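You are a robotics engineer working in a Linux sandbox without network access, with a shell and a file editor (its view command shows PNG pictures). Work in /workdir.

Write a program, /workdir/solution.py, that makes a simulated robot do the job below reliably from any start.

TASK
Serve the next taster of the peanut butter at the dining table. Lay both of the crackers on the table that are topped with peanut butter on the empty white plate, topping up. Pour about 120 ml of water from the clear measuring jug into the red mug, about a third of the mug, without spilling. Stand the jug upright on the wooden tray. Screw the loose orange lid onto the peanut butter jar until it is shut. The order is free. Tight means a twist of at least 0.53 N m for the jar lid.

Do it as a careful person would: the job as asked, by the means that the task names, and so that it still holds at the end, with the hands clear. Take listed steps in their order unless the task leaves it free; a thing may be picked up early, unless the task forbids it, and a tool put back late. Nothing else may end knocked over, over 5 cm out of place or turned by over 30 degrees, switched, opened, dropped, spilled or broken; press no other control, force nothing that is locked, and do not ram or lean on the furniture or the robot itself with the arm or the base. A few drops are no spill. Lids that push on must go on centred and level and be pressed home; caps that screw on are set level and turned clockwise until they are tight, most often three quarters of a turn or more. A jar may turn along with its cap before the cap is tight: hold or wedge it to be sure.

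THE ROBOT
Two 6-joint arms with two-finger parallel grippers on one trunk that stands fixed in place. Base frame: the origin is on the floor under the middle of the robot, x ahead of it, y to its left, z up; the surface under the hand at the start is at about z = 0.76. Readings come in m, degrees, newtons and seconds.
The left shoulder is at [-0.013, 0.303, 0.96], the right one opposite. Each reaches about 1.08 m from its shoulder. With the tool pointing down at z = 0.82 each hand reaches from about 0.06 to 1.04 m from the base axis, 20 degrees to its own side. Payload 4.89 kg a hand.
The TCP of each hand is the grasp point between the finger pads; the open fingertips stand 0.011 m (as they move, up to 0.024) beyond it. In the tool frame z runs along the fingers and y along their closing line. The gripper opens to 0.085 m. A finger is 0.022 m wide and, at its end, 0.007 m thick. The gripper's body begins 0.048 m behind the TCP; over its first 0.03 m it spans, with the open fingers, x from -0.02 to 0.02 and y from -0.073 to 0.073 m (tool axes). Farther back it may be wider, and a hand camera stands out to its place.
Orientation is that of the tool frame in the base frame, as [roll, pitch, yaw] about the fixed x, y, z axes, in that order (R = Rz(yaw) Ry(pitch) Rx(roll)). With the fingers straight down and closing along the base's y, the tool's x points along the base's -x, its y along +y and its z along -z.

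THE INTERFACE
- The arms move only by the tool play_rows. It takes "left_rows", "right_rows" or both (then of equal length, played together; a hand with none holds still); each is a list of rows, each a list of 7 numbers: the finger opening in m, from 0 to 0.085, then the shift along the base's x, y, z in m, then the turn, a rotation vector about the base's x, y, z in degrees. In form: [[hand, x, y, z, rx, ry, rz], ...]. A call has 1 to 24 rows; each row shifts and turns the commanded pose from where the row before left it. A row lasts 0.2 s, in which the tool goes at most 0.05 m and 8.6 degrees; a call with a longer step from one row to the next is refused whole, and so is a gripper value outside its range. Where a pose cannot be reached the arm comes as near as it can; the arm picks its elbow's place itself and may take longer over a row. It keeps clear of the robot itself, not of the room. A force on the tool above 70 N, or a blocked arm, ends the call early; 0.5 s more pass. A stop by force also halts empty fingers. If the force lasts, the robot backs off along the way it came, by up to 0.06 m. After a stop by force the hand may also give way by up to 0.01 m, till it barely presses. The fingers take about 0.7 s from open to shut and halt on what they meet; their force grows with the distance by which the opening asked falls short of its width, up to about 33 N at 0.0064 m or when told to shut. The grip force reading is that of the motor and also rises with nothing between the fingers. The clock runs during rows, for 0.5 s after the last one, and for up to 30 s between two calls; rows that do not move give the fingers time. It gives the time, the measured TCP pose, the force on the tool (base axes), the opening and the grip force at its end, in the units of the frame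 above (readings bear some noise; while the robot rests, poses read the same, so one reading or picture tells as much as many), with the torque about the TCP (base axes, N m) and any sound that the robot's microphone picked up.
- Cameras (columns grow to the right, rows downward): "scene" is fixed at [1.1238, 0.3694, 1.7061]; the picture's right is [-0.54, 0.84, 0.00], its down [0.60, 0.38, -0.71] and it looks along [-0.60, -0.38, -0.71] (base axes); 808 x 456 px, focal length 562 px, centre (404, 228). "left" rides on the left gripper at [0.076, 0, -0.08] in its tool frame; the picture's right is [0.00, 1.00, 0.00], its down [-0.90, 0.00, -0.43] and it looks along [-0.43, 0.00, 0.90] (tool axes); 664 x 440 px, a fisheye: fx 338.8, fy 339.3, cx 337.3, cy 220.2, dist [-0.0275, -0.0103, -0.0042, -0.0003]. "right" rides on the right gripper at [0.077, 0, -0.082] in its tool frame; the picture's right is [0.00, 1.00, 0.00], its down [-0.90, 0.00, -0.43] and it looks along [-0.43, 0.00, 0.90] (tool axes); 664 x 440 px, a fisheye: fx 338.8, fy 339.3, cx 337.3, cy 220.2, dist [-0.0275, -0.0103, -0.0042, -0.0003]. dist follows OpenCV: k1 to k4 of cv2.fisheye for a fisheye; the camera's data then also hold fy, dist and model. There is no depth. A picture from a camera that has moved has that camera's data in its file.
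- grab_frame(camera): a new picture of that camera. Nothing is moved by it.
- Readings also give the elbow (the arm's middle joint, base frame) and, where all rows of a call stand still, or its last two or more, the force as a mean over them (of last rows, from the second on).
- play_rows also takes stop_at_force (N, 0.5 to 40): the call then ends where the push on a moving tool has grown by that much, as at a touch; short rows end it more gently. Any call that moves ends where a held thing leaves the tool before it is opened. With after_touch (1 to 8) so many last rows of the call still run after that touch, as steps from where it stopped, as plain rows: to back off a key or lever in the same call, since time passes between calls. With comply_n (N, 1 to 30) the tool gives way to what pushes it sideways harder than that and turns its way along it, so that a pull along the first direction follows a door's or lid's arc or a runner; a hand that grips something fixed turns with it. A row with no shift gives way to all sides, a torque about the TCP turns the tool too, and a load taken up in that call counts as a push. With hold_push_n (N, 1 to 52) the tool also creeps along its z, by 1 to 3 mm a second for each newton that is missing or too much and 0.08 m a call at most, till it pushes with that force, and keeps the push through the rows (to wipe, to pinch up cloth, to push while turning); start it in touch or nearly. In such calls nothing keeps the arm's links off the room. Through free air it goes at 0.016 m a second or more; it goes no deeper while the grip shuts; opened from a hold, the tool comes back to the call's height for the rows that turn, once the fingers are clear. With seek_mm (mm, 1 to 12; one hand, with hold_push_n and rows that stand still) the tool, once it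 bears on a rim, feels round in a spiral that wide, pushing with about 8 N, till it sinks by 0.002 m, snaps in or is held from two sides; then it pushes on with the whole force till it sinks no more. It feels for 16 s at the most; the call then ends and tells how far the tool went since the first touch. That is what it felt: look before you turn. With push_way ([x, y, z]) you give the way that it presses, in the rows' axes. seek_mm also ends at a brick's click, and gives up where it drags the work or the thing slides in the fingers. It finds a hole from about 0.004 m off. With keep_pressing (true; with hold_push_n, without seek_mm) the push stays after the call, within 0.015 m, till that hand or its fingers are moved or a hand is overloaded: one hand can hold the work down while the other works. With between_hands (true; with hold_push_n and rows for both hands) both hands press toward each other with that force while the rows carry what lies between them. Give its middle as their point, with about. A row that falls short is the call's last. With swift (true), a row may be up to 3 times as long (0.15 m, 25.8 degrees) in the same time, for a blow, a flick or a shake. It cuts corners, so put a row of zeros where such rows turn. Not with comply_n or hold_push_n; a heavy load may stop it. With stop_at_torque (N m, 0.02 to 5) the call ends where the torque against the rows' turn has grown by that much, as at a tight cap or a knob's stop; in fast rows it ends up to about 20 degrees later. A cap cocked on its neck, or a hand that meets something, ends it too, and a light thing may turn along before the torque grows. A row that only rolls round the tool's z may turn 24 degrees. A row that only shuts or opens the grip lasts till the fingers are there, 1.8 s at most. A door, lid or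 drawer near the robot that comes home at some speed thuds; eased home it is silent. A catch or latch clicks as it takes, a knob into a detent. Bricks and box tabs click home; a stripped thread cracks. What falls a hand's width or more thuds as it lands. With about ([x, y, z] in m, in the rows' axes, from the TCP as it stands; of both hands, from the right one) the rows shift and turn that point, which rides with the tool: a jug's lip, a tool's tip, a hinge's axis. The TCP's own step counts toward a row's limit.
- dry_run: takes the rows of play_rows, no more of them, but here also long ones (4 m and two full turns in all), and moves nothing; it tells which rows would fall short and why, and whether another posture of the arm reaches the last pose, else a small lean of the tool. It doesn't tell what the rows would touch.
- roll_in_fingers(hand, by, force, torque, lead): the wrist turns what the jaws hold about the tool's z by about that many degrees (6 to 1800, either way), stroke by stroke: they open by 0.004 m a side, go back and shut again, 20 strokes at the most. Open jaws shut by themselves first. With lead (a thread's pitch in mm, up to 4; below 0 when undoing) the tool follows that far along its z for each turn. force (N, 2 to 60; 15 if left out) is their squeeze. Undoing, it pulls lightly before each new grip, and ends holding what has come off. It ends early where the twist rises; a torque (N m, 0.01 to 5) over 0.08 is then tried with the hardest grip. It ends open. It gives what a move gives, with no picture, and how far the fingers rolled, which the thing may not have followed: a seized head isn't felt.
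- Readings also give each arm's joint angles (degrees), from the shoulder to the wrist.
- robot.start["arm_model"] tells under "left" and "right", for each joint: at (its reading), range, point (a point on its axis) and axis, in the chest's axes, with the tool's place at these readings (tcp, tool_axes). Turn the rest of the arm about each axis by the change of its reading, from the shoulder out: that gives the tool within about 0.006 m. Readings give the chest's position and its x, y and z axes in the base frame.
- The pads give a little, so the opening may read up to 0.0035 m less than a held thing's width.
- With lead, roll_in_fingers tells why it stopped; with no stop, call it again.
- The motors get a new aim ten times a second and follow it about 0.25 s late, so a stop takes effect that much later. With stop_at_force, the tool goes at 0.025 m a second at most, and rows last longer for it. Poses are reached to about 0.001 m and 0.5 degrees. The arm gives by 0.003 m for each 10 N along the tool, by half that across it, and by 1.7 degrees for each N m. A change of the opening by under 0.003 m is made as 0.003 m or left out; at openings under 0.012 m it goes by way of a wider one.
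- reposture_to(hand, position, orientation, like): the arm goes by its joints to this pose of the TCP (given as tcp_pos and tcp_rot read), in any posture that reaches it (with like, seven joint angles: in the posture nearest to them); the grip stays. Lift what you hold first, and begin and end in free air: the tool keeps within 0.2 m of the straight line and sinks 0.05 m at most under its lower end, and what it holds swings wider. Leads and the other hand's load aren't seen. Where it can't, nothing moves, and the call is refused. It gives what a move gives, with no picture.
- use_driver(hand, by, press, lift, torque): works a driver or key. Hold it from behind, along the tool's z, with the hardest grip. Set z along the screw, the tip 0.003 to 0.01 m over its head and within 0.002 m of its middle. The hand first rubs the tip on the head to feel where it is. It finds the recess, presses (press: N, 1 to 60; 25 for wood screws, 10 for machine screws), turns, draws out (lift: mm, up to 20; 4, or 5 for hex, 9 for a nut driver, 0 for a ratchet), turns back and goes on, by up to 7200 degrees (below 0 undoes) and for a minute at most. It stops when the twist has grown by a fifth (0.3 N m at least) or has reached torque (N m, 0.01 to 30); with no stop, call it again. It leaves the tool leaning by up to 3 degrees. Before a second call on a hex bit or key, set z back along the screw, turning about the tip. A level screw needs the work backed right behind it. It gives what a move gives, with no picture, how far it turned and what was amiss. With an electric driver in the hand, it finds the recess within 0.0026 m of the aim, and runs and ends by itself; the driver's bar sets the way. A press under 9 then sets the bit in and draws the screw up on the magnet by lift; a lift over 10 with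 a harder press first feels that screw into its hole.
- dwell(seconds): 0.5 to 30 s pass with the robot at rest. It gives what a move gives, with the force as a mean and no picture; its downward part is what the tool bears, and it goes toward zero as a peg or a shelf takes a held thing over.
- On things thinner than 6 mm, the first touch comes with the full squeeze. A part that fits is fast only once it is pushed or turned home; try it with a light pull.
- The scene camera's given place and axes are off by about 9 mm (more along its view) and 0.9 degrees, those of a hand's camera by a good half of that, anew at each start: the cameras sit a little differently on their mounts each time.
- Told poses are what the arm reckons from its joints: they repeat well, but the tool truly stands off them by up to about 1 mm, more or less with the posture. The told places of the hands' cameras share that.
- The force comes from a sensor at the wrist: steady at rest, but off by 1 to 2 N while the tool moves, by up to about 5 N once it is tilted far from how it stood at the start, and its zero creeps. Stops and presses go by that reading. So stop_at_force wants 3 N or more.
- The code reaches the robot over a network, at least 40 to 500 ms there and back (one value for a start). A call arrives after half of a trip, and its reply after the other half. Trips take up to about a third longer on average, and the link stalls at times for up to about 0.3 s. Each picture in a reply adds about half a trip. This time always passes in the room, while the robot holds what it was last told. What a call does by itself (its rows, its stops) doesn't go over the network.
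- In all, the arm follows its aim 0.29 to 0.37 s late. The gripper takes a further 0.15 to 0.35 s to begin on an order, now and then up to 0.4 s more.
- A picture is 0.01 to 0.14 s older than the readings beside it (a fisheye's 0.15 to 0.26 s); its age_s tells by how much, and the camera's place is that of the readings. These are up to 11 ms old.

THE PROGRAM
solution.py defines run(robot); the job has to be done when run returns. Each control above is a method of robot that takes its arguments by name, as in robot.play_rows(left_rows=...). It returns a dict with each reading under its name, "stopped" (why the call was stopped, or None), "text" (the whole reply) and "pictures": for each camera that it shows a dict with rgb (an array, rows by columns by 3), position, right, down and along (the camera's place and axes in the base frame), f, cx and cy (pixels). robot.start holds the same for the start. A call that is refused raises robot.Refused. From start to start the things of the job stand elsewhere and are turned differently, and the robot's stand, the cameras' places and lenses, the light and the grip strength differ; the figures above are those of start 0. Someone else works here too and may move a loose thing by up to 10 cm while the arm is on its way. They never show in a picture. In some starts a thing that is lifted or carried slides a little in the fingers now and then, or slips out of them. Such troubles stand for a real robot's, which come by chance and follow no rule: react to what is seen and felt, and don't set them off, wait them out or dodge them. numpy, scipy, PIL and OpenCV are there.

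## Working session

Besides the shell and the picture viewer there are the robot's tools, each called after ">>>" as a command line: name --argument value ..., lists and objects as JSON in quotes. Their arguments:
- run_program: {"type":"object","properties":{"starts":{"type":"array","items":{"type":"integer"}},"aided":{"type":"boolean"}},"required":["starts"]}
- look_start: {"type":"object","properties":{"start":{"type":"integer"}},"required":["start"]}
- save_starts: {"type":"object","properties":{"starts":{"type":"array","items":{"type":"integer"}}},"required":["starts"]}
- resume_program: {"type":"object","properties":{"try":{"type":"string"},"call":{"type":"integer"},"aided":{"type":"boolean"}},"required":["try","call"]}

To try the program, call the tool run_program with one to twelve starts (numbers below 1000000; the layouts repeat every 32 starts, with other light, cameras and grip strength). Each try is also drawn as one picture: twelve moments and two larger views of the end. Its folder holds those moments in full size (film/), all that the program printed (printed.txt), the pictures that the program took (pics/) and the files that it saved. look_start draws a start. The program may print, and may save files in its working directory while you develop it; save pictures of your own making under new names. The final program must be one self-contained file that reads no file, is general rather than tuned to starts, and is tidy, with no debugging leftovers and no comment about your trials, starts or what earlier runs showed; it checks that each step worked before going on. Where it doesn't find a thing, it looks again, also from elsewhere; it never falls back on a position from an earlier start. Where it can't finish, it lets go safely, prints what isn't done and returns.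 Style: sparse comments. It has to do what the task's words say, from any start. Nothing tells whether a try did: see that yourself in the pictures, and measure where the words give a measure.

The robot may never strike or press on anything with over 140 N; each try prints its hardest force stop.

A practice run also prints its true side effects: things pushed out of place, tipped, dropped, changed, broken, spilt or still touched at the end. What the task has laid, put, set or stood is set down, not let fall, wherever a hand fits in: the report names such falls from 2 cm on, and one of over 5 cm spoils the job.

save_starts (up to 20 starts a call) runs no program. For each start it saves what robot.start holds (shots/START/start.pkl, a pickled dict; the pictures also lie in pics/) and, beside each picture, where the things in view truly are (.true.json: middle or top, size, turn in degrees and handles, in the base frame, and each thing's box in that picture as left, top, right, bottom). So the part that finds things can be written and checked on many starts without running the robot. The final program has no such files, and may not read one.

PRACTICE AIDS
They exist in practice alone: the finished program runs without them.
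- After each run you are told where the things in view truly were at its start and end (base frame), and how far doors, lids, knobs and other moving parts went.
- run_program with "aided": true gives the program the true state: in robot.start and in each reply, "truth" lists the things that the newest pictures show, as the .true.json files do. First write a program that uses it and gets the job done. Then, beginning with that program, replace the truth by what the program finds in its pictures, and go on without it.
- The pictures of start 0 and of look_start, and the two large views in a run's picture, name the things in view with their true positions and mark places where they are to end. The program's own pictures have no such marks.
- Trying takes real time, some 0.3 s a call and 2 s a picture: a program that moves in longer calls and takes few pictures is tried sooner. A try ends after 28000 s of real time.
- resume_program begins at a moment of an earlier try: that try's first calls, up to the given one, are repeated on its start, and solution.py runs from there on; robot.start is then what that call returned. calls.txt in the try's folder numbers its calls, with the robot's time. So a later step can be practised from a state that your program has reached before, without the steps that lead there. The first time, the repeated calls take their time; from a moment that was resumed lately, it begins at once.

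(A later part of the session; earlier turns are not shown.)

```bash
cd /workdir; ls; cat build.sh; wc -l src/*.py; cat src/10_core.py
```

```text
__pycache__
build.sh
dev
out
pics
runs
shots
solution.py
src
start0
#!/bin/bash
# build.sh dev|final [extra files]
cd /workdir; m=$1; shift
case $m in
 final) cat src/*.py > solution.py;;
 dev) cat src/*.py "$@" dev/rec.py > solution.py;;
 exp) cat src/[123]*.py "$@" dev/rec.py > solution.py;;
esac
python3 -m py_compile solution.py && wc -l solution.py
  322 src/10_core.py
  143 src/20_view.py
  123 src/25_match.py
  234 src/30_find.py
  272 src/40_table.py
  378 src/50_job.py
 1472 total
"""Serve the peanut butter taster: pour the water, lay the crackers, shut the jar.

Lengths are in metres and angles in degrees, in the robot's base frame.
"""
from functools import cached_property
from typing import NamedTuple

import cv2
import numpy as np
from scipy import ndimage
from scipy.optimize import least_squares, minimize
from scipy.spatial.transform import Rotation

TABLE = 0.76
UP = np.array([0.0, 0.0, 1.0])
OPEN = 0.085


class Trouble(Exception):
    """A step did not work."""


class OutOfReach(Trouble):
    """An arm has no way to do what it should."""


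# ---------------------------------------------------------------- geometry

def turn(vector):
    return Rotation.from_rotvec(vector, degrees=True).as_matrix()


def turn_vector(R):
    return Rotation.from_matrix(R).as_rotvec(degrees=True)


def unit(v):
    return np.asarray(v, float) / np.linalg.norm(v)


def heading(azimuth, elevation=0.0):
    a, e = np.radians(azimuth), np.radians(elevation)
    return np.stack([np.cos(a) * np.cos(e), np.sin(a) * np.cos(e), np.sin(e) + 0 * a], -1)


def azimuth_of(v):
    return np.degrees(np.arctan2(v[1], v[0]))


def wrap(angle, period=360):
    return (angle + period / 2) % period - period / 2


def apart(a, b):
    return np.hypot(a[0] - b[0], a[1] - b[1])


def at_height(p, height):
    return np.array([p[0], p[1], TABLE + height])


def frame(z, x):
    z = unit(z)
    x = unit(x - z * np.dot(x, z))
    return np.column_stack([x, np.cross(z, x), z])


def downward(yaw, lean=0.0):
    """Fingers down, camera toward yaw, leant about the closing line."""
    return frame(-UP, heading(yaw)) @ turn([0, lean, 0])


def swing_and_yaw(R):
    axis = np.cross(-UP, R[:, 2])
    sine = np.linalg.norm(axis)
    swing = axis / max(sine, 1e-9) * np.degrees(np.arctan2(sine, -R[2, 2]))
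    return swing, azimuth_of(turn(-swing) @ R[:, 0])


class Pose(NamedTuple):
    position: np.ndarray
    rotation: np.ndarray

    def __matmul__(self, other):
        return Pose(self.position + self.rotation @ other.position, self.rotation @ other.rotation)

    @property
    def inverse(self):
        return Pose(-self.position @ self.rotation, self.rotation.T)

    @property
    def height(self):
        return self.position[2] - TABLE

    def raised(self, by):
        return Pose(self.position + by * UP, self.rotation)

    def backed(self, by):
        return Pose(self.position - by * self.rotation[:, 2], self.rotation)


def standing(place, yaw=0.0, height=0.0):
    return Pose(at_height(place, height), turn(yaw * UP))


def overhead(place, height, yaw):
    return Pose(at_height(place, height), downward(yaw))


class Line:
    """A straight way between two poses; calling it with 0..1 gives a pose."""

    def __init__(self, start, goal, far_round=False):
        self.start, self.shift = start[0], goal[0] - start[0]
        self.swing, self.yaw = swing_and_yaw(start[1])
        swing, yaw = swing_and_yaw(goal[1])
        self.tip, self.spin = swing - self.swing, wrap(yaw - self.yaw)
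        if far_round:
            self.spin -= np.copysign(360, self.spin)

    def __call__(self, s):
        return Pose(self.start + s * self.shift,
                    turn(self.swing + s * self.tip) @ downward(self.yaw + s * self.spin))

    def steps(self, shift, angle):
        return max(np.linalg.norm(self.shift) / shift,
                   (np.linalg.norm(self.tip) + abs(self.spin)) / angle, 0.01)


def clearance(balls, posts):
    """Least gap between balls (x, y, z, radius) and upright posts (x, y, radius, top)."""
    b, p = np.asarray(balls)[:, None], np.asarray(posts)[None]
    side = np.linalg.norm(b[..., :2] - p[..., :2], axis=-1) - p[..., 2]
    above = b[..., 2] - p[..., 3]
    gap = np.where((side > 0) & (above > 0), np.hypot(side, above), np.maximum(side, above))
    return (gap - b[..., 3]).min()


# ---------------------------------------------------------------- arms

class Chain:
    """Kinematics of one arm."""
    JOINTS = [0, 1, 3, 4, 5, 6]

    def __init__(self, model, chest):
        self.rest, self.limits, self.points, self.axes = (
            np.array(model[key], float)[self.JOINTS] for key in ("at", "range", "point", "axis"))
        self.points += chest
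        self.axes /= np.linalg.norm(self.axes, axis=1, keepdims=True)
        self.tcp = np.array(model["tcp"]) + chest
        self.tool = Rotation.from_matrix(np.array(model["tool_axes"]).T).as_matrix()

    def forward(self, q):
        R, t, points, axes = np.eye(3), np.zeros(3), [], []
        for point, axis, step in zip(self.points, self.axes, turn(self.axes * (q - self.rest)[:, None])):
            points.append(R @ point + t)
            axes.append(R @ axis)
            t, R = t + R @ (point - step @ point), R @ step
        return R @ self.tcp + t, R @ self.tool, np.array(points), np.array(axes)

    def inverse(self, pose, q):
        for _ in range(25):
            p, R, points, axes = self.forward(q)
            error = np.r_[pose[0] - p, 0.3 * np.radians(turn_vector(pose[1] @ R.T))]
            if np.linalg.norm(error) < 3e-4:
                return q
            J = np.vstack([np.cross(axes, p - points).T, 0.3 * axes.T])
            step = np.degrees(np.linalg.solve(J.T @ J + 1e-5 * np.eye(6), J.T @ error))
            q = q + step * min(1, 20 / np.abs(step).max())
        return None

    def margin(self, q):
        """Degrees to the nearest joint stop or to the stretched or folded elbow."""
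        return min((q - self.limits[:, 0]).min(), (self.limits[:, 1] - q).min(), q[2] - 10, 158 - q[2])

    def trace(self, poses, q):
        """The joint angles at each of these close poses, or None if one is out of reach."""
        angles = []
        for pose in poses:
            before, q = q, self.inverse(pose, q)
            if (q is None or self.margin(q) < 1.5 or np.abs(q - before).max() > 45
                    or apart(pose[0], self.points[0]) < 0.25):
                return None
            angles.append(q)
        return angles

    def route(self, q, goal):
        """The straight way from joint angles q to a pose and the angles along it, or None."""
        start = self.forward(q)[:2]
        for far_round in (False, True):
            line = Line(start, goal, far_round)
            count = int(np.ceil(line.steps(0.04, 20)))
            angles = self.trace([line((i + 1) / count) for i in range(count)], q)
            if angles:
                return line, angles
        return None

    def balls(self, q, opening, load=()):
        """The forearm, wrist, camera and fingers as balls, with those of a load in the tool's frame."""
        p, R, points, _ = self.forward(q)
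        y = opening / 2
        half = [(0.006, y + 0.003, 0.009, 0.006), (-0.006, y + 0.003, 0.009, 0.006),
                (0, y + 0.006, -0.012, 0.012), (0, y + 0.014, -0.036, 0.018), (0, 0.053, -0.065, 0.023)]
        hand = np.array(half + [(a, -b, c, r) for a, b, c, r in half] + [
            (0, 0, -0.08, 0.032), (0, 0, -0.125, 0.045), (0, 0, -0.18, 0.045), (0, 0, -0.242, 0.055),
            (0.078, 0, -0.092, 0.03), *load])
        hand[:, :3] = p + hand[:, :3] @ R.T
        forearm = [np.r_[points[3] + s * (points[2] - points[3]), 0.055] for s in (0, 0.25, 0.5)]
        return np.vstack([hand, forearm, np.r_[points[4], 0.06]])


class Hand:
    """One arm with its gripper and camera. Both hands share the latest readings."""

    def __init__(self, robot, side, readings):
        self.robot, self.side, self.readings = robot, side, readings
        self.chain = Chain(robot.start["arm_model"][side], np.array(robot.start["chest position"]))
        self.opening = OPEN
        self.mount = np.zeros(6)
        self.load = None    # the thing that is carried
        self.grasp = None   # the tool's pose in that thing's frame

    def read(self, name):
        return np.array(self.readings[f"{self.side}_{name}"], float)

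    @property
    def pose(self):
        return Pose(self.read("tcp_pos"), Rotation.from_euler("xyz", self.read("tcp_rot"), degrees=True).as_matrix())

    @property
    def yaw(self):
        return swing_and_yaw(self.pose.rotation)[1]

    @property
    def joints(self):
        return self.read("joint angles")[Chain.JOINTS]

    @property
    def width(self):
        return float(self.read("grip_width"))

    def plan(self, poses, q=None):
        """The joint angles all along the straight ways through these poses, or None."""
        angles = [self.joints if q is None else q]
        for pose in poses:
            route = self.chain.route(angles[-1], pose)
            if route is None:
                return None
            angles += route[1]
        return angles[1:]

    def note(self, reply):
        self.readings.update(reply)
        if self.load:
            pose = self.pose @ self.grasp.inverse
            self.load.position, self.load.yaw = at_height(pose.position, 0), azimuth_of(pose.rotation[:, 0])

    def play(self, rows, **options):
        """Returns whether the touch or twist that was asked for stopped the rows."""
        rows = [[float(v) for v in row] for row in rows]
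        reply = self.robot.play_rows(**{f"{self.side}_rows": rows}, **options)
        self.note(reply)
        self.opening = rows[-1][0]
        why = reply["stopped"]
        if self.load and ((why and "left the tool" in why) or self.width < self.load.span - 0.004):
            lost, self.load = self.load, None
            raise Trouble(f"the {lost.name} slipped out of the {self.side} hand")
        if why and "asked" not in why:
            raise Trouble(why)
        if not why and any("out of reach" in key for key in reply):
            raise Trouble(f"the {self.side} arm fell short")
        return bool(why)

    def sweep(self, way, steps, still=1, **options):
        """Follows way(0..1) in about so many rows, easing in and out."""
        calls = int(np.ceil(steps / 19))
        p, R = self.pose
        for call in range(calls):
            count = int(np.ceil(steps / calls)) + 2
            speed = np.minimum(np.minimum(np.arange(1, count + 1), np.arange(count, 0, -1)), 3)
            rows = []
            for s in (call + np.cumsum(speed) / speed.sum()) / calls:
                p1, R1 = way(s)
                rows.append([self.opening, *(p1 - p), *turn_vector(R1 @ R.T)])
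                p, R = p1, R1
            if call == calls - 1:
                rows += [[self.opening] + [0] * 6] * still
            if self.play(rows, **options):
                return True
        return False

    def move(self, goal, pace=1.0, still=1, **options):
        route = self.chain.route(self.joints, goal)
        if route is None:
            raise OutOfReach(f"the {self.side} arm cannot reach {np.round(goal.position, 2)}")
        line = Line(self.pose, goal, far_round=abs(route[0].spin - Line(self.pose, goal).spin) > 180)
        return self.sweep(line, line.steps(0.045 * pace, 8 * pace), still, **options)

    def approach(self, goal):
        """The last stretch to a grasp, on which nothing may be touched."""
        if self.move(goal, pace=0.2, stop_at_force=8):
            raise Trouble(f"the {self.side} fingers met something")

    def feel(self, depth, force):
        """Creeps down until something is touched; returns whether it was."""
        count = int(np.clip(np.ceil(depth / 0.003), 1, 24))
        return self.play([[self.opening, 0, 0, -depth / count, 0, 0, 0]] * count, stop_at_force=force)

    def grip(self, opening):
        self.play([[opening] + [0] * 6] * 3)
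        return self.width

    def release(self, opening=OPEN):
        self.load = None
        self.grip(opening)

    def wait(self, seconds=0.5):
        self.note(self.robot.dwell(seconds=seconds))

    def look(self):
        self.wait()
        return View(self.robot.grab_frame(camera=self.side)["pictures"][self.side], self.mount)
```

```bash
cd /workdir; cat src/20_view.py src/25_match.py
```

```text
# ---------------------------------------------------------------- cameras

class View:
    """A picture from a hand's fisheye, with the correction of its mount."""

    def __init__(self, picture, mount):
        self.rgb = picture["rgb"]
        self.focal = np.array([picture["f"], picture["fy"]])
        self.centre = np.array([picture["cx"], picture["cy"]])
        self.dist = picture["dist"]
        axes = np.column_stack([picture[key] for key in ("right", "down", "along")])
        self.told = np.array(picture["position"], float), Rotation.from_matrix(axes).as_matrix()
        self.remount(mount)

    def remount(self, mount):
        self.position = self.told[0] + self.told[1] @ mount[:3]
        self.rotation = self.told[1] @ turn(mount[3:])

    @cached_property
    def log(self):
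        return np.log(cv2.GaussianBlur(self.rgb.astype(np.float32), (0, 0), 0.6) + 6)

    @cached_property
    def tint(self):
        """Log brightness, red over green and green over blue, all against the white cloth."""
        sample = self.log[self.valid > 0][::7]
        grey = sample.mean(1)
        log = self.log - np.median(sample[grey >= np.percentile(grey, 70)], 0)
        return np.dstack([log.mean(2), log[..., 0] - log[..., 1], log[..., 1] - log[..., 2]])

    @cached_property
    def edges(self):
        """The structure tensor, in units of the picture's grain."""
        du, dv = (cv2.Sobel(self.log, -1, *order) for order in ((1, 0), (0, 1)))
        tensor = cv2.GaussianBlur(np.dstack([(du * du).mean(2), (du * dv).mean(2), (dv * dv).mean(2)]), (0, 0), 0.8)
        return tensor / (2.25 * np.median((tensor[..., 0] + tensor[..., 2])[self.valid > 0]))

    @cached_property
    def valid(self):
        """The pixels that show neither the fingers nor the black corners."""
        v, u = np.indices(self.rgb.shape[:2])
        valid = (np.hypot(u - self.centre[0], v - self.centre[1]) < 335).astype(np.uint8)
        finger = np.array([[85, 255], [150, 255], [250, 335], [320, 440], [0, 440], [0, 385], [85, 385]])
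        for side in (-1, 1):
            cv2.fillPoly(valid, [(finger * [side, 1] + [self.centre[0], 0]).astype(np.int32)], 0)
        return valid

    def bend(self, t):
        return t * np.polyval([*self.dist[::-1], 1], t * t)

    def project(self, points):
        local = (points - self.position) @ self.rotation
        off = np.hypot(local[..., 0], local[..., 1]) + 1e-9
        angle = np.minimum(np.arctan2(off, local[..., 2]), 1.35)
        return local[..., :2] * (self.bend(angle) / off)[..., None] * self.focal + self.centre

    def sample(self, points, image=None):
        """The log colours (or the image's values) at points, and which of them are in sight."""
        uv = self.project(points).astype(np.float32)
        grid = uv if uv.ndim == 3 else uv.reshape(-1, uv.shape[-2], 2)
        values = cv2.remap(self.log if image is None else image, grid, None, cv2.INTER_LINEAR,
                           borderMode=cv2.BORDER_REPLICATE)
        seen = cv2.remap(self.valid, grid, None, cv2.INTER_NEAREST) > 0
        return values.reshape(uv.shape[:-1] + values.shape[2:]), seen.reshape(uv.shape[:-1])


class Grid:
    """A level raster over a box (x0, x1, y0, y1); rows run along x."""

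    def __init__(self, box, cell):
        self.corner, self.cell = np.array([box[0], box[2]]), cell
        self.x, self.y = np.meshgrid(np.arange(box[0], box[1], cell), np.arange(box[2], box[3], cell),
                                     indexing="ij")

    def points(self, height):
        return np.stack([self.x, self.y, np.full_like(self.x, TABLE + height)], -1)

    def place(self, index):
        return self.corner + np.asarray(index) * self.cell


def cloth_matches(views, grid, reach):
    """Camera rays toward the same bits of the cloth's print, for each pair of views."""
    half, maps, matches = 16, [], []
    for view in views:
        colour, seen = view.sample(grid.points(0))
        grey = colour.mean(2)
        pale = (grey > np.percentile(grey[seen], 80) - 0.6) & (np.ptp(colour, axis=2) < 0.45)
        usable = (cv2.blur(pale.astype(np.float32), (61, 61)) > 0.55) & ndimage.binary_erosion(seen, iterations=half + 6)
        maps.append((cv2.GaussianBlur(grey, (0, 0), 1) - cv2.GaussianBlur(grey, (0, 0), 6), usable))

    def apex(a, b, c):
        return 0.5 * (a - c) / (a - 2 * b + c - 1e-9)

    def ray(view, index):
        return (at_height(grid.place(index), 0) - view.position) @ view.rotation

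    wide = half + reach
    for i, (first, first_usable) in enumerate(maps):
        for j, (second, second_usable) in enumerate(maps[:i]):
            mask = np.zeros(first.shape, np.uint8)
            mask[wide:-wide, wide:-wide] = (first_usable & second_usable)[wide:-wide, wide:-wide]
            corners = cv2.goodFeaturesToTrack(np.clip(first, -0.15, 0.15), 120, 0.01, 14, mask=mask, blockSize=13)
            for c, r in [] if corners is None else corners.reshape(-1, 2).astype(int):
                score = cv2.matchTemplate(second[r - wide:r + wide + 1, c - wide:c + wide + 1],
                                          first[r - half:r + half + 1, c - half:c + half + 1], cv2.TM_CCOEFF_NORMED)
                y, x = np.unravel_index(score.argmax(), score.shape)
                if score[y, x] > 0.85 and min(x, y) > 0 and max(x, y) < 2 * reach:
                    there = (r + y - reach + apex(*score[y - 1:y + 2, x]), c + x - reach + apex(*score[y, x - 1:x + 2]))
                    matches.append((i, j, ray(views[i], (r, c)), ray(views[j], there)))
    return matches


def calibrate(views, box):
    """The mount correction (shift, turn) with which all views agree about the cloth."""
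    grid, scale = Grid(box, 0.001), np.array([1e-3] * 3 + [1] * 3)
    places, axes = (np.array([view.told[k] for view in views]) for k in (0, 1))
    mount = np.zeros(6)

    def hits(x, which, rays):
        eye = places[which] + axes[which] @ (x[:3] * 1e-3)
        way = np.einsum("nij,nj->ni", axes[which], rays @ turn(x[3:]).T)
        return eye[:, :2] + way[:, :2] * (TABLE - eye[:, 2:]) / way[:, 2:]

    for reach, widths in ((26, (8, 4, 2, 1, 0.5)), (4, (0.5, 0.4, 0.4))):
        matches = cloth_matches(views, grid, reach)
        if len(matches) < 20:
            raise Trouble("too little of the cloth was seen to check the camera")
        i, j, first, second = (np.array(part) for part in zip(*matches))

        def misses(x):
            return 1e3 * (hits(x, i, first) - hits(x, j, second))

        x = mount / scale
        for width in widths:
            weight = 1 / np.hypot(width, np.linalg.norm(misses(x), axis=1, keepdims=True))
            x = least_squares(lambda x: np.r_[(misses(x) * weight).ravel(), x / [8, 8, 8, 1, 1, 1]], x).x
        mount = x * scale
        for view in views:
            view.remount(mount)
    return mount


# ---------------------------------------------------------------- matching

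def quadratic(tensor, a, b):
    return (tensor[..., 0] * a[..., 0] * b[..., 0] + tensor[..., 2] * a[..., 1] * b[..., 1]
            + tensor[..., 1] * (a[..., 0] * b[..., 1] + a[..., 1] * b[..., 0]))


def circle(radius, height):
    return radius * heading(np.linspace(0, 360, 73)) + height * UP


def polygon(corners, height, closed=True):
    corners = np.array(corners + corners[:closed], float)
    steps = np.linspace(0, len(corners) - 1, 12 * (len(corners) - 1) + 1)
    return np.column_stack([np.interp(steps, range(len(corners)), c) for c in corners.T] + [0 * steps + height])


def rectangle(length, width, height):
    return polygon([(a * length / 2, b * width / 2) for a, b in ((1, 1), (-1, 1), (-1, -1), (1, -1))], height)


class Outline:
    """The edges of a thing in its own frame, given as level paths."""

    def __init__(self, *paths):
        self.points = np.vstack([(path[1:] + path[:-1]) / 2 for path in paths])
        tangents = np.vstack([np.diff(path, axis=0) for path in paths])
        self.tangents = tangents / np.linalg.norm(tangents, axis=1, keepdims=True)

    def match(self, views, position, rotation):
        """How well edges run along the outline, up to 1; poses may come stacked."""
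        turned = np.swapaxes(rotation, -1, -2)
        points = self.points @ turned + np.asarray(position)[..., None, :]
        total, count = 0.0, 0.0
        for view in views:
            tensor, seen = view.sample(points, view.edges)
            way = view.project(points + 1e-3 * self.tangents @ turned) - view.project(points)
            energy = tensor[..., 0] + tensor[..., 2]
            across = energy - 2 * quadratic(tensor, way, way) / ((way * way).sum(-1) + 1e-9)
            total, count = total + (seen * across / (energy + 1)).sum(-1), count + seen.sum(-1)
        return total / np.maximum(count, 0.6 * len(self.points))


def climb(score, start, steps):
    """The nearby maximum of score."""
    simplex = np.vstack([np.zeros(len(steps)), np.eye(len(steps))])
    best = minimize(lambda x: -score(start + x * steps), simplex[0], method="Nelder-Mead",
                    options=dict(initial_simplex=simplex, xatol=0.03, fatol=1e-3))
    return start + best.x * steps


def ramp(value, low, high):
    return np.clip((value - low) / (high - low), 0, 1)


def tan(tint):
    return ramp(tint[..., 2], 0.2, 0.4) * ramp(tint[..., 1], 0.1, 0.2) * ramp(tint[..., 1], 0.9, 0.7)


def red(tint):
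    return ramp(tint[..., 1] - tint[..., 2], 0.3, 0.6)


def black(tint):
    return ramp(tint[..., 0], -1.0, -1.4) * ramp(tint[..., 1], 0.25, 0.15)


class Overlay:
    """Several views laid over each other on a level grid, at any height."""

    def __init__(self, views, box, cell=0.002):
        self.views, self.grid, self.fields = views, Grid(box, cell), {}

    def mean(self, height, layer, measure):
        points, total, count = self.grid.points(height), 0.0, 0.25
        for view in self.views:
            values, seen = view.sample(points, getattr(view, layer))
            offset = view.position - points
            seen &= offset[..., 2] > 0.7 * np.hypot(offset[..., 0], offset[..., 1])
            total, count = total + seen * measure(values, view), count + seen
        return total / count

    def field(self, height):
        """The direction of the edges as a doubled angle."""
        def direction(tensor, view):
            a, b = np.gradient(view.project(self.grid.points(height)).astype(np.float32), axis=(0, 1))
            xx, xy, yy = quadratic(tensor, a, a), quadratic(tensor, a, b), quadratic(tensor, b, b)
            return (xx - yy + 2j * xy) / (xx + yy + (a * a + b * b).sum(-1) / 2 + 1e-9)

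        if height not in self.fields:
            self.fields[height] = self.mean(height, "edges", direction)
        return self.fields[height]

    def spread(self, image, kernel):
        return cv2.filter2D(image.astype(np.float32), -1, kernel.astype(np.float32), borderType=cv2.BORDER_CONSTANT)

    def edges(self, path, yaw=0.0):
        """For each place, how well edges follow this path laid around it."""
        outline = Outline(path @ turn(yaw * UP).T)
        cells = np.rint(outline.points[:, :2] / self.grid.cell).astype(int)
        reach = np.abs(cells).max()
        kernel = np.zeros((2 * reach + 1,) * 2, complex)
        np.add.at(kernel, tuple((cells + reach).T), -(outline.tangents @ [1, 1j, 0]) ** 2 / len(cells))
        field = self.field(path[0, 2])
        return self.spread(field.real, kernel.real) + self.spread(field.imag, kernel.imag)

    def share(self, colour, height, outer, inner=0.0):
        """For each place, how much of the disc or ring around it has this colour."""
        reach = int(outer / self.grid.cell)
        radius = np.hypot(*np.indices((2 * reach + 1,) * 2) - reach) * self.grid.cell
        kernel = (inner <= radius) & (radius <= outer)
        return self.spread(self.mean(height, "tint", lambda tint, _: colour(tint)), kernel / kernel.sum())

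    def peaks(self, score, count, gap):
        score, found = score.copy(), []
        for _ in range(count):
            index = np.unravel_index(score.argmax(), score.shape)
            place = at_height(self.grid.place(index), 0)
            found.append((float(score[index]), place))
            score[np.hypot(self.grid.x - place[0], self.grid.y - place[1]) < gap] = -9
        return found
```

```bash
cd /workdir; cat src/30_find.py
```

```text
# ---------------------------------------------------------------- things

def around(place, reach):
    return place[0] - reach, place[0] + reach, place[1] - reach, place[1] + reach


class Thing:
    """Something on the table; its position is the middle of its foot.

    Each kind has a radius and a top, the zone in which it is sought, a rating of places that is
    believed from `sure` on, and an outline. Those that are carried also have grasps, the opening
    with which they are taken, their span between the fingers, and the way back to a hover.
    """
    period = 0          # the turn after which it looks the same, 0 if round
    cell = 0.002
    opening, squeeze, pace = OPEN, 0.0, 0.6

    def __init__(self, position, rating=0.0):
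        self.position, self.yaw, self.rating = position, 0.0, rating

    @property
    def pose(self):
        return standing(self.position, self.yaw)

    @property
    def posts(self):
        return [(*self.position[:2], self.radius, TABLE + self.top)]

    def foot(self, grasp):
        """Balls round its foot, in the frame of the tool that holds it."""
        ring = (circle(self.radius - 0.004, 0.004)[:-1:6] - grasp.position) @ grasp.rotation
        return [(*point, 0.004) for point in ring]

    @classmethod
    def find(cls, views, box, count=1, away_from=()):
        """The most likely things of this kind whose middles lie in the box."""
        pad = cls.radius + 0.035
        overlay = Overlay(views, np.add(box, [-pad, pad, -pad, pad]), cls.cell)
        rating, x, y = cls.rate(overlay), overlay.grid.x, overlay.grid.y
        rating[(x < box[0]) | (x > box[1]) | (y < box[2]) | (y > box[3])] = 0
        for place in away_from:
            rating[np.hypot(x - place[0], y - place[1]) < cls.radius] = 0
        return [cls(place, value).fit(views) for value, place in overlay.peaks(rating, count, cls.radius)
                if value > cls.sure]

    def fit(self, views):
        x = np.r_[self.position[:2], 0]
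        if self.period:
            yaws = np.arange(0, self.period, 2.0)
            x[2] = yaws[self.outline.match(views, self.position, turn(yaws[:, None] * UP)).argmax()]
        x = climb(lambda x: self.outline.match(views, *standing(x, x[2])), x, np.array([0.002, 0.002, 2.0]))
        self.position, self.yaw = at_height(x, 0), x[2] if self.period else 0.0
        return self


class Cracker(Thing):
    name, radius, top, period, cell = "cracker", 0.038, 0.016, 90, 0.0015
    zone, sure = (0.35, 0.9, -0.68, 0.0), 0.22
    opening, squeeze, span, hover = 0.072, 0.048, 0.053, 0.1
    edge = rectangle(0.053, 0.053, 0.003)
    outline = Outline(edge)

    @classmethod
    def rate(cls, overlay):
        square = np.max([overlay.edges(cls.edge, yaw) for yaw in range(0, 90, 6)], 0)
        topping = overlay.share(tan, 0.01, 0.015) - overlay.share(tan, 0.004, 0.036, 0.026)
        return square * ramp(topping, 0, 0.6)

    @staticmethod
    def grasps():
        """The lowest corners of the shut fingertips just reach the table."""
        for yaw in range(0, 360, 90):
            for lean in (0, -10, 10, -20, 20):
                R = downward(yaw, lean)
                tip = R @ [0, 0, 0.0206]
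                yield Pose(-tip + 0.011 * abs(R[2, 0]) * UP + 0.006 * np.sign(R[2, 0].round(3)) * heading(yaw), R)


class Lid(Thing):
    name, radius, top = "lid", 0.0365, 0.018
    zone, sure = (0.3, 0.92, -0.55, 0.1), 0.4
    span, hover = 0.072, 0.1
    outline = Outline(circle(0.035, 0.018), circle(0.035, 0.003))

    @staticmethod
    def rate(overlay):
        return overlay.edges(circle(0.0355, 0.018)) * ramp(overlay.share(tan, 0.018, 0.036, 0.031), 0.1, 0.45)

    def fit(self, views):
        super().fit(views)
        face = np.vstack([circle(r, self.top) for r in (0.008, 0.015, 0.022)]) + self.position
        tints = np.vstack([tint[seen] for tint, seen in (view.sample(face, view.tint) for view in views)])
        self.top_up = np.median(tints[:, 2]) > 0.55
        return self

    @staticmethod
    def grasps():
        return (Pose(0.0195 * UP, downward(yaw)) for yaw in range(0, 360, 30))


class Jar(Thing):
    name, radius, top = "jar", 0.0365, 0.1
    zone, sure = (0.3, 0.98, -0.65, 0.05), 0.35
    span, hover = 0.0705, 0.1
    outline = Outline(circle(0.0317, 0.095), circle(0.0313, 0.084), circle(0.0348, 0.073))
    level = 0.066       # the height at which it is taken

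    @staticmethod
    def rate(overlay):
        rings = (overlay.edges(circle(0.0317, 0.095)) + overlay.edges(circle(0.0348, 0.073))) / 2
        return rings * ramp(overlay.share(tan, 0.08, 0.022) - overlay.share(tan, 0.08, 0.07, 0.05), 0.1, 0.5)

    def grasps(self):
        return (Pose(self.level * UP, downward(yaw, lean)) for yaw in range(0, 360, 30) for lean in (0, -15, 15))


class ShutJar(Jar):
    level = 0.085
    outline = Outline(circle(0.036, 0.099))

    @staticmethod
    def rate(overlay):
        return overlay.edges(circle(0.036, 0.099)) * ramp(overlay.share(tan, 0.099, 0.03), 0.3, 0.6)


class Plate(Thing):
    name, radius, top = "plate", 0.1, 0.02
    zone, sure = (0.45, 0.87, -0.3, 0.2), 0.17
    floor = 0.006
    outline = Outline(circle(0.0995, 0.018))

    @staticmethod
    def rate(overlay):
        return overlay.edges(circle(0.0995, 0.018)) * ramp(overlay.share(tan, 0.015, 0.08), 0.4, 0.2)


class Tray(Thing):
    name, radius, top, period, cell = "tray", 0.2, 0.062, 180, 0.004
    zone, sure = (0.2, 0.62, 0.15, 0.62), 0.25
    floor = 0.0085
    edge = rectangle(0.33, 0.24, 0.04)
    outline = Outline(edge)

    @classmethod
    def rate(cls, overlay):
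        sides = np.max([overlay.edges(cls.edge, yaw) for yaw in range(0, 180, 3)], 0)
        return sides * ramp(overlay.share(tan, 0.01, 0.1), 0.3, 0.6)


class Cruet(Thing):
    """The cruet stand marks the row of tall things at the table's end."""
    name, radius = "cruet stand", 0.082
    zone, sure = (0.45, 0.95, -0.85, -0.45), 0.2
    outline = Outline(circle(0.08, 0.01))
    row = [(0, 0, 0.082, 0.14), (0, 0, 0.045, 0.235), (-0.04, -0.11, 0.06, 0.27), (-0.24, -0.05, 0.115, 0.17),
           (-0.24, -0.02, 0.06, 0.235), (-0.255, -0.16, 0.14, 0.415), (0.215, -0.06, 0.145, 0.37)]

    @property
    def posts(self):
        return np.add(self.row, [*self.position[:2], 0, TABLE]).tolist()

    @staticmethod
    def rate(overlay):
        dark = overlay.share(black, 0.01, 0.078, 0.06) - overlay.share(black, 0.01, 0.11, 0.09)
        return overlay.edges(circle(0.08, 0.01)) * ramp(dark, 0, 0.2)


class Vessel(Thing):
    """Its bore widens by `taper` from `base` at the table; the water shows as a step in `contrast`."""

    @classmethod
    def bore(cls, height):
        return cls.base + cls.taper * height

    def water(self, views):
        """The millilitres in it, from the water line on its wall."""
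        levels, ways = np.arange(0.012, self.top - 0.015, 0.00025), heading(np.arange(0, 360, 3.0))
        line = self.position + levels[:, None, None] * UP + self.bore(levels)[:, None, None] * ways
        total = count = 0
        for view in views:
            at_mouth = line + (view.position - line) * (TABLE + self.top - line[..., 2:]) / (view.position - line)[..., 2:]
            (outer, seen), (inner, _) = (view.sample(line + side * 0.001 * ways, view.tint) for side in (1, -1))
            seen &= np.linalg.norm((at_mouth - self.position)[..., :2], axis=-1) < self.bore(self.top) - 0.002
            total, count = total + (seen * np.tanh((outer - inner) @ self.contrast)).sum(1), count + seen.sum(1)
        step = ndimage.gaussian_filter1d(total / np.maximum(count, 60), 2)
        self.level, self.step = levels[step.argmax()], step.max()
        if step.max() < 0.15:
            return None
        return 1e6 * np.pi * (self.bore((self.level + self.floor) / 2) - 0.0003) ** 2 * (self.level - self.floor)


class Mug(Vessel):
    name, radius, top = "red mug", 0.075, 0.095
    zone, sure = (0.18, 0.65, -0.2, 0.35), 0.25
    base, taper, floor, contrast = 0.032, 0.045, 0.006, np.array([0, 6, 6])
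    outline = Outline(circle(0.0375, 0.0935))

    @staticmethod
    def rate(overlay):
        colour = ramp(overlay.share(red, 0.07, 0.06, 0.036), 0.01, 0.05) * ramp(overlay.share(tan, 0.08, 0.022), 0.5, 0.3)
        return overlay.edges(circle(0.0375, 0.0935)) * colour


class Jug(Vessel):
    """Its x axis points to the spout."""
    name, radius, top, period = "jug", 0.06, 0.145, 360
    zone, sure = (0.2, 0.62, -0.5, 0.1), 0.28
    opening, span, hover, pace = 0.07, 0.048, 0.08, 0.35
    base, taper, floor, contrast = 0.0479, 0.068, 0.0035, np.array([4, 4, 0])
    lip = np.array([0.0715, 0, 0.145])
    spout = 0.012 * np.exp(-(wrap(np.linspace(0, 360, 73)) / 17) ** 2)
    outline = Outline(circle(0.0585 + spout[:, None], 0.146),
                      *(polygon([(-0.064, y), (-0.087, y)], 0.135, closed=False) for y in (-0.0112, 0.0112)))

    @classmethod
    def rate(cls, overlay):
        water = np.max([overlay.edges(circle(cls.bore(h), h)) for h in np.arange(0.028, 0.11, 0.007)], 0)
        return np.sqrt(np.maximum(water, 0) * np.maximum(overlay.edges(circle(0.0585, 0.146)), 0))

    @staticmethod
    def grasps():
        """One finger inside the wall, the other behind the handle."""
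        return (Pose(np.array([-0.079, 0, 0.12]), frame(heading(0, -86.5), heading(yaw))) for yaw in (90, -90))

    @classmethod
    def tilt_for(cls, millilitres):
        """The tilt at which no more than so much stays in."""
        tilts, x, z = np.arange(5.0, 88.0), np.arange(-0.06, 0.06, 5e-4)[:, None], np.arange(cls.floor, cls.top, 5e-4)
        slices = 0.5 * np.sqrt(np.maximum(cls.bore(z) ** 2 - x ** 2, 0))
        head = 0.0055   # the water stands this high over the lip when the flow dies down
        kept = [slices[(z - cls.lip[2]) * np.cos(t) - (x - cls.lip[0]) * np.sin(t) < head].sum() for t in np.radians(tilts)]
        return np.interp(-millilitres, np.negative(kept), tilts)
```

```bash
cd /workdir; cat src/40_table.py
```

```text
# ---------------------------------------------------------------- handling

# Lookouts and resting places of the hands: x, y, height over the table, yaw of the camera.
SURVEY = {
    "right": [(0.76, -0.36, 0.42, 180), (0.55, -0.42, 0.42, 180), (0.6, -0.35, 0.28, 270), (0.36, -0.22, 0.4, 180),
              (0.68, -0.1, 0.34, 150), (0.6, -0.22, 0.2, 70)],
    "left": [(0.38, 0.4, 0.42, 180), (0.56, 0.3, 0.36, 90), (0.56, 0.05, 0.2, 20), (0.36, 0.05, 0.4, 180),
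             (0.4, -0.12, 0.3, 265), (0.62, -0.02, 0.32, 190)],
}
REST = {"right": (0.62, -0.42, 0.44, 180), "left": (0.38, 0.4, 0.4, 180)}
CLOTH = {"right": (0.3, 0.92, -0.58, 0.15), "left": (0.22, 0.85, -0.4, 0.35)}
STAND = (-4.83, 0.0, 5.0, TABLE + 0.04)


def lookout(entry):
    return overhead(entry[:2], *entry[2:])


def best(options, rate, what):
    """The option that rates highest; a rating of None rules it out."""
    rated = [(rating, option) for option in options if (rating := rate(option)) is not None]
    if not rated:
        raise OutOfReach(f"there is no way to {what}")
    return max(rated, key=lambda pair: pair[0])[1]


class Table:
    """What is known about the table, and the ways to look at, take and set down its things."""

    def __init__(self, robot):
        readings = dict(robot.start)
        self.left, self.right = Hand(robot, "left", readings), Hand(robot, "right", readings)
        self.things, self.views = [], []

    def other(self, hand):
        return self.left if hand is self.right else self.right

    # Moving

    def gap(self, hand, angles, opening=None, load=(), skip=()):
        """How near the hand comes to anything at these joint angles."""
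        skip = (*skip, self.left.load, self.right.load)
        posts = [STAND] + [post for thing in self.things if thing not in skip for post in thing.posts]
        return min(clearance(hand.chain.balls(q, opening or hand.opening, load), posts) for q in angles)

    def comfort(self, hand, way, near, **about):
        """Rates the close poses `near`, reached by `way`, by room and ease; None rules them out."""
        lead = hand.plan([*way, near[0]])
        angles = lead and hand.chain.trace(near, lead[-1])
        if not angles or (gap := self.gap(hand, angles, **about)) < -0.004:
            return None
        margin = min(hand.chain.margin(q) for q in angles)
        return 1000 * min(gap, 0.03) + 0.4 * min(margin, 25) - 0.02 * np.abs(angles[0] - hand.joints).max()

    def go(self, hand, goal, still=1):
        """Goes to a pose over whatever is in the way; a load stays as low as is safe."""
        start, pace = hand.pose, hand.load.pace if hand.load else 1.0
        load = hand.load.foot(hand.grasp) if hand.load else ()
        lowest = hand.grasp.position[2] + 0.03 if hand.load else 0.12
        if apart(start.position, goal.position) < 0.02 and Line(start, goal).steps(1, 10) < 1:
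            hand.move(goal, pace, still)
            return
        choice = None
        for height in np.arange(lowest, 0.45, 0.015):
            up, over = (pose.raised(max(height - pose.height, 0)) for pose in (start, goal))
            rise = hand.plan([up])
            across = rise and hand.plan([over], rise[-1])
            if across:
                gap = self.gap(hand, across, load=load)
                if choice is None or gap > choice[0]:
                    choice = gap, up, over
                if gap > 0.009:
                    break
        if choice is None or choice[0] < -0.004:
            raise OutOfReach(f"the {hand.side} arm has no clear way to {np.round(goal.position, 2)}")
        if choice[1].height > start.height + 0.003:
            hand.move(choice[1], pace, still=0)
        if choice[2].height > goal.height + 0.003:
            hand.move(choice[2], pace, still=0)
        hand.move(goal, pace, still)

    def resting(self, hand):
        return Line(hand.pose, lookout(REST[hand.side])).steps(0.03, 10) < 1

    def rest(self, hand):
        if not self.resting(hand):
            self.go(hand, lookout(REST[hand.side]), still=0)

    def employ(self, hand):
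        """Gets the other arm out of this one's way."""
        self.rest(self.other(hand))
        return hand

    # Looking

    def looks(self, hand, poses):
        views = []
        for pose in poses:
            if hand.plan([pose]):
                self.go(hand, pose, still=0)
                views.append(hand.look())
        return views

    def survey(self, hand, shift=0.0):
        self.employ(hand)
        views = self.looks(hand, [lookout(np.add(entry, [shift, shift, 0, 500 * shift])) for entry in SURVEY[hand.side]])
        hand.mount = calibrate(views, CLOTH[hand.side])
        return views

    def seek(self, kind, count=1):
        """Finds things of a kind in the survey, which is taken anew from elsewhere if need be."""
        for shift in (0.04, -0.04, None):
            found = kind.find(self.views, kind.zone, count)
            if len(found) == count:
                self.things += found
                return found
            if shift:
                self.views = self.survey(self.left, shift) + self.survey(self.right, shift)
        raise Trouble(f"the {kind.name} was not found")

    def update(self, thing, views, reach=0.13):
        """Finds a thing again near where it was; returns how far off that was, or None."""
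        twins = [twin.position for twin in self.things if twin is not thing and twin.name == thing.name]
        found = thing.find(views, around(thing.position, reach), 2, twins)
        if not found:
            return None
        seen = max(found, key=lambda seen: seen.rating - 1.5 * apart(seen.position, thing.position))
        off = apart(seen.position, thing.position)
        vars(thing).update(vars(seen))
        return off

    def confirm(self, hand, thing):
        """Whether a thing is about where it was believed to be; if not, it is sought from higher up."""
        off = self.update(thing, [hand.look()])
        if off is not None:
            return off < 0.012
        views, yaw = [], hand.yaw
        for turned, reach in ((0, 0.15), (70, 0.2), (-70, 0.25), (180, 0.35)):
            place = thing.position + 0.06 * unit(at_height(hand.chain.points[0], 0) - thing.position)
            views += self.looks(hand, [overhead(place, 0.28 + 0.5 * thing.top, yaw + turned)])
            if views and self.update(thing, views, reach) is not None:
                return False
        raise Trouble(f"the {thing.name} is no longer to be seen")

    def settle(self, hand, thing, viewpoint):
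        """Goes to viewpoint() until the thing is seen from there where it was expected."""
        for _ in range(4):
            self.go(hand, viewpoint(), still=0)
            if self.confirm(hand, thing):
                return
        raise Trouble(f"the {thing.name} could not be pinned down")

    def gauge(self, hand, vessel):
        """Looks into a vessel from four sides; returns the millilitres in it, or None."""
        for _ in range(3):
            self.settle(hand, vessel, lambda: overhead(vessel.position, 0.225, 190))
            views = self.looks(hand, [overhead(vessel.position, 0.225, yaw) for yaw in (280, 190, 100, 10)])
            if vessel.outline.match(views[-1:], *vessel.pose) > vessel.sure:
                return vessel.fit(views).water(views)
        raise Trouble(f"the {vessel.name} could not be measured")

    def check_hold(self, hand):
        """Corrects the grasp for a slide of the load between the pads."""
        view, tool, held = hand.look(), hand.pose, hand.grasp.inverse

        def slid(x):
            return Pose(np.array([x[0], 0, x[1]]) / 1000, turn([0, x[2], 0])) @ held

        def score(x):
            return hand.load.outline.match([view], *(tool @ slid(x))) - 2e-4 * np.dot(x, x)

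        steps = np.arange(-10, 11, 2.5)
        start = max(np.stack(np.meshgrid(steps, steps, steps), -1).reshape(-1, 3), key=score)
        hand.grasp = slid(climb(score, start, np.ones(3))).inverse

    # Taking and setting down

    def choose_grasp(self, hand, thing, then=None):
        """The roomiest grasp; then(grasp, hover) rates what is to be done with it."""
        def rate(grasp):
            tool = thing.pose @ grasp
            hover = tool.backed(thing.hover)
            here = self.comfort(hand, [], [hover, tool.backed(0.04), tool], opening=thing.opening, skip=[thing])
            later = 0.0 if here is None or then is None else then(grasp, hover)
            if here is not None and later is not None:
                return here + later - 0.3 * np.linalg.norm(swing_and_yaw(tool.rotation)[0])

        return best(thing.grasps(), rate, f"take the {thing.name} with the {hand.side} hand")

    def take(self, hand, thing, then=None):
        self.employ(hand)
        if hand.opening != thing.opening:
            hand.grip(thing.opening)
        self.settle(hand, thing, lambda: (thing.pose @ self.choose_grasp(hand, thing, then)).backed(thing.hover))
        grasp = self.choose_grasp(hand, thing, then)
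        tool = thing.pose @ grasp
        self.go(hand, tool.backed(thing.hover), still=0)
        if isinstance(thing, Cracker):
            # The open fingertips feel for the table; as they shut they reach 5 mm farther.
            hand.approach(tool.raised(0.008))
            if not hand.feel(0.02, 3):
                raise Trouble("the table was not felt beside the cracker")
            hand.move(Pose(at_height(tool.position, hand.pose.height + 0.0053), tool.rotation))
        else:
            hand.approach(tool)
        if abs(hand.grip(thing.squeeze) - thing.span) > 0.004:
            raise Trouble(f"the {thing.name} is not squarely between the fingers")
        hand.load, hand.grasp = thing, grasp
        hand.move(hand.pose.raised(0.03), pace=0.2)

    def set_down(self, hand, pose):
        """Lowers the load until it stands at about this pose, lets go and draws back."""
        thing, tool = hand.load, pose @ hand.grasp
        self.go(hand, tool.raised(0.015))
        if not hand.feel(0.045, 3 if isinstance(thing, Cracker) else 5):
            raise Trouble(f"nothing was felt under the {thing.name}")
        if hand.pose.height > tool.height + 0.012:
            hand.move(hand.pose.raised(0.02), pace=0.2)
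            raise Trouble(f"something is under the {thing.name}")
        hand.release(min(thing.opening, 0.064) if isinstance(thing, Cracker) else thing.opening)
        hand.move(hand.pose.backed(thing.hover), pace=0.5, still=0)

    def free_place(self, thing, near, rate=lambda place: 0.0):
        """A bare spot for a thing, about as near as can be."""
        posts = [STAND] + [post for other in self.things if other is not thing for post in other.posts]

        def rating(place):
            room = clearance([(*place, thing.radius)], posts)
            if room > 0.02 and 0.3 <= place[0] <= 0.85 and (extra := rate(place)) is not None:
                return 1000 * min(room, 0.075) - 60 * apart(place, near) + extra

        steps = np.arange(-0.12, 0.121, 0.04)
        return best((at_height(near, 0) + [x, y, 0] for x in steps for y in steps), rating, f"set the {thing.name} down")

    def put_aside(self, hand, near):
        thing = hand.load

        def rate(place, yaw):
            tool = standing(place, yaw) @ hand.grasp
            rating = self.comfort(hand, [], [tool.raised(0.05), tool])
            return rating and rating - 0.1 * abs(wrap(yaw - thing.yaw))

        place = self.free_place(thing, near, lambda place: hand.plan([overhead(place, 0.15, 180)]) and 0.0)
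        yaw = best(thing.yaw + np.arange(0, 360, 30), lambda yaw: rate(place, yaw), f"set the {thing.name} down")
        self.set_down(hand, standing(place, yaw))

    def bring_to_left(self, thing, then=None):
        """The right hand passes on what the left cannot take where it is."""
        try:
            self.choose_grasp(self.left, thing, then)
        except OutOfReach:
            self.take(self.right, thing)
            self.put_aside(self.right, (0.38, -0.14))

    def withdraw(self, hand):
        if not hand.load and hand.opening < 0.06:
            hand.release(min(max(hand.width + 0.015, 0.07), OPEN))
        if not hand.load and not self.resting(hand):
            hand.move(hand.pose.backed(0.03), pace=0.3, still=0)
            hand.move(hand.pose.raised(np.clip(0.2 - hand.pose.height, 0.01, 0.11)), pace=0.5, still=0)

    def recover(self):
        """After a trouble: both hands come free, and what they carry is set down."""
        self.withdraw(self.left)
        if not self.resting(self.right):
            self.rest(self.left)
            self.withdraw(self.right)
        for hand in (self.right, self.left):
            if hand.load:
                self.put_aside(self.employ(hand), hand.load.position)
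```

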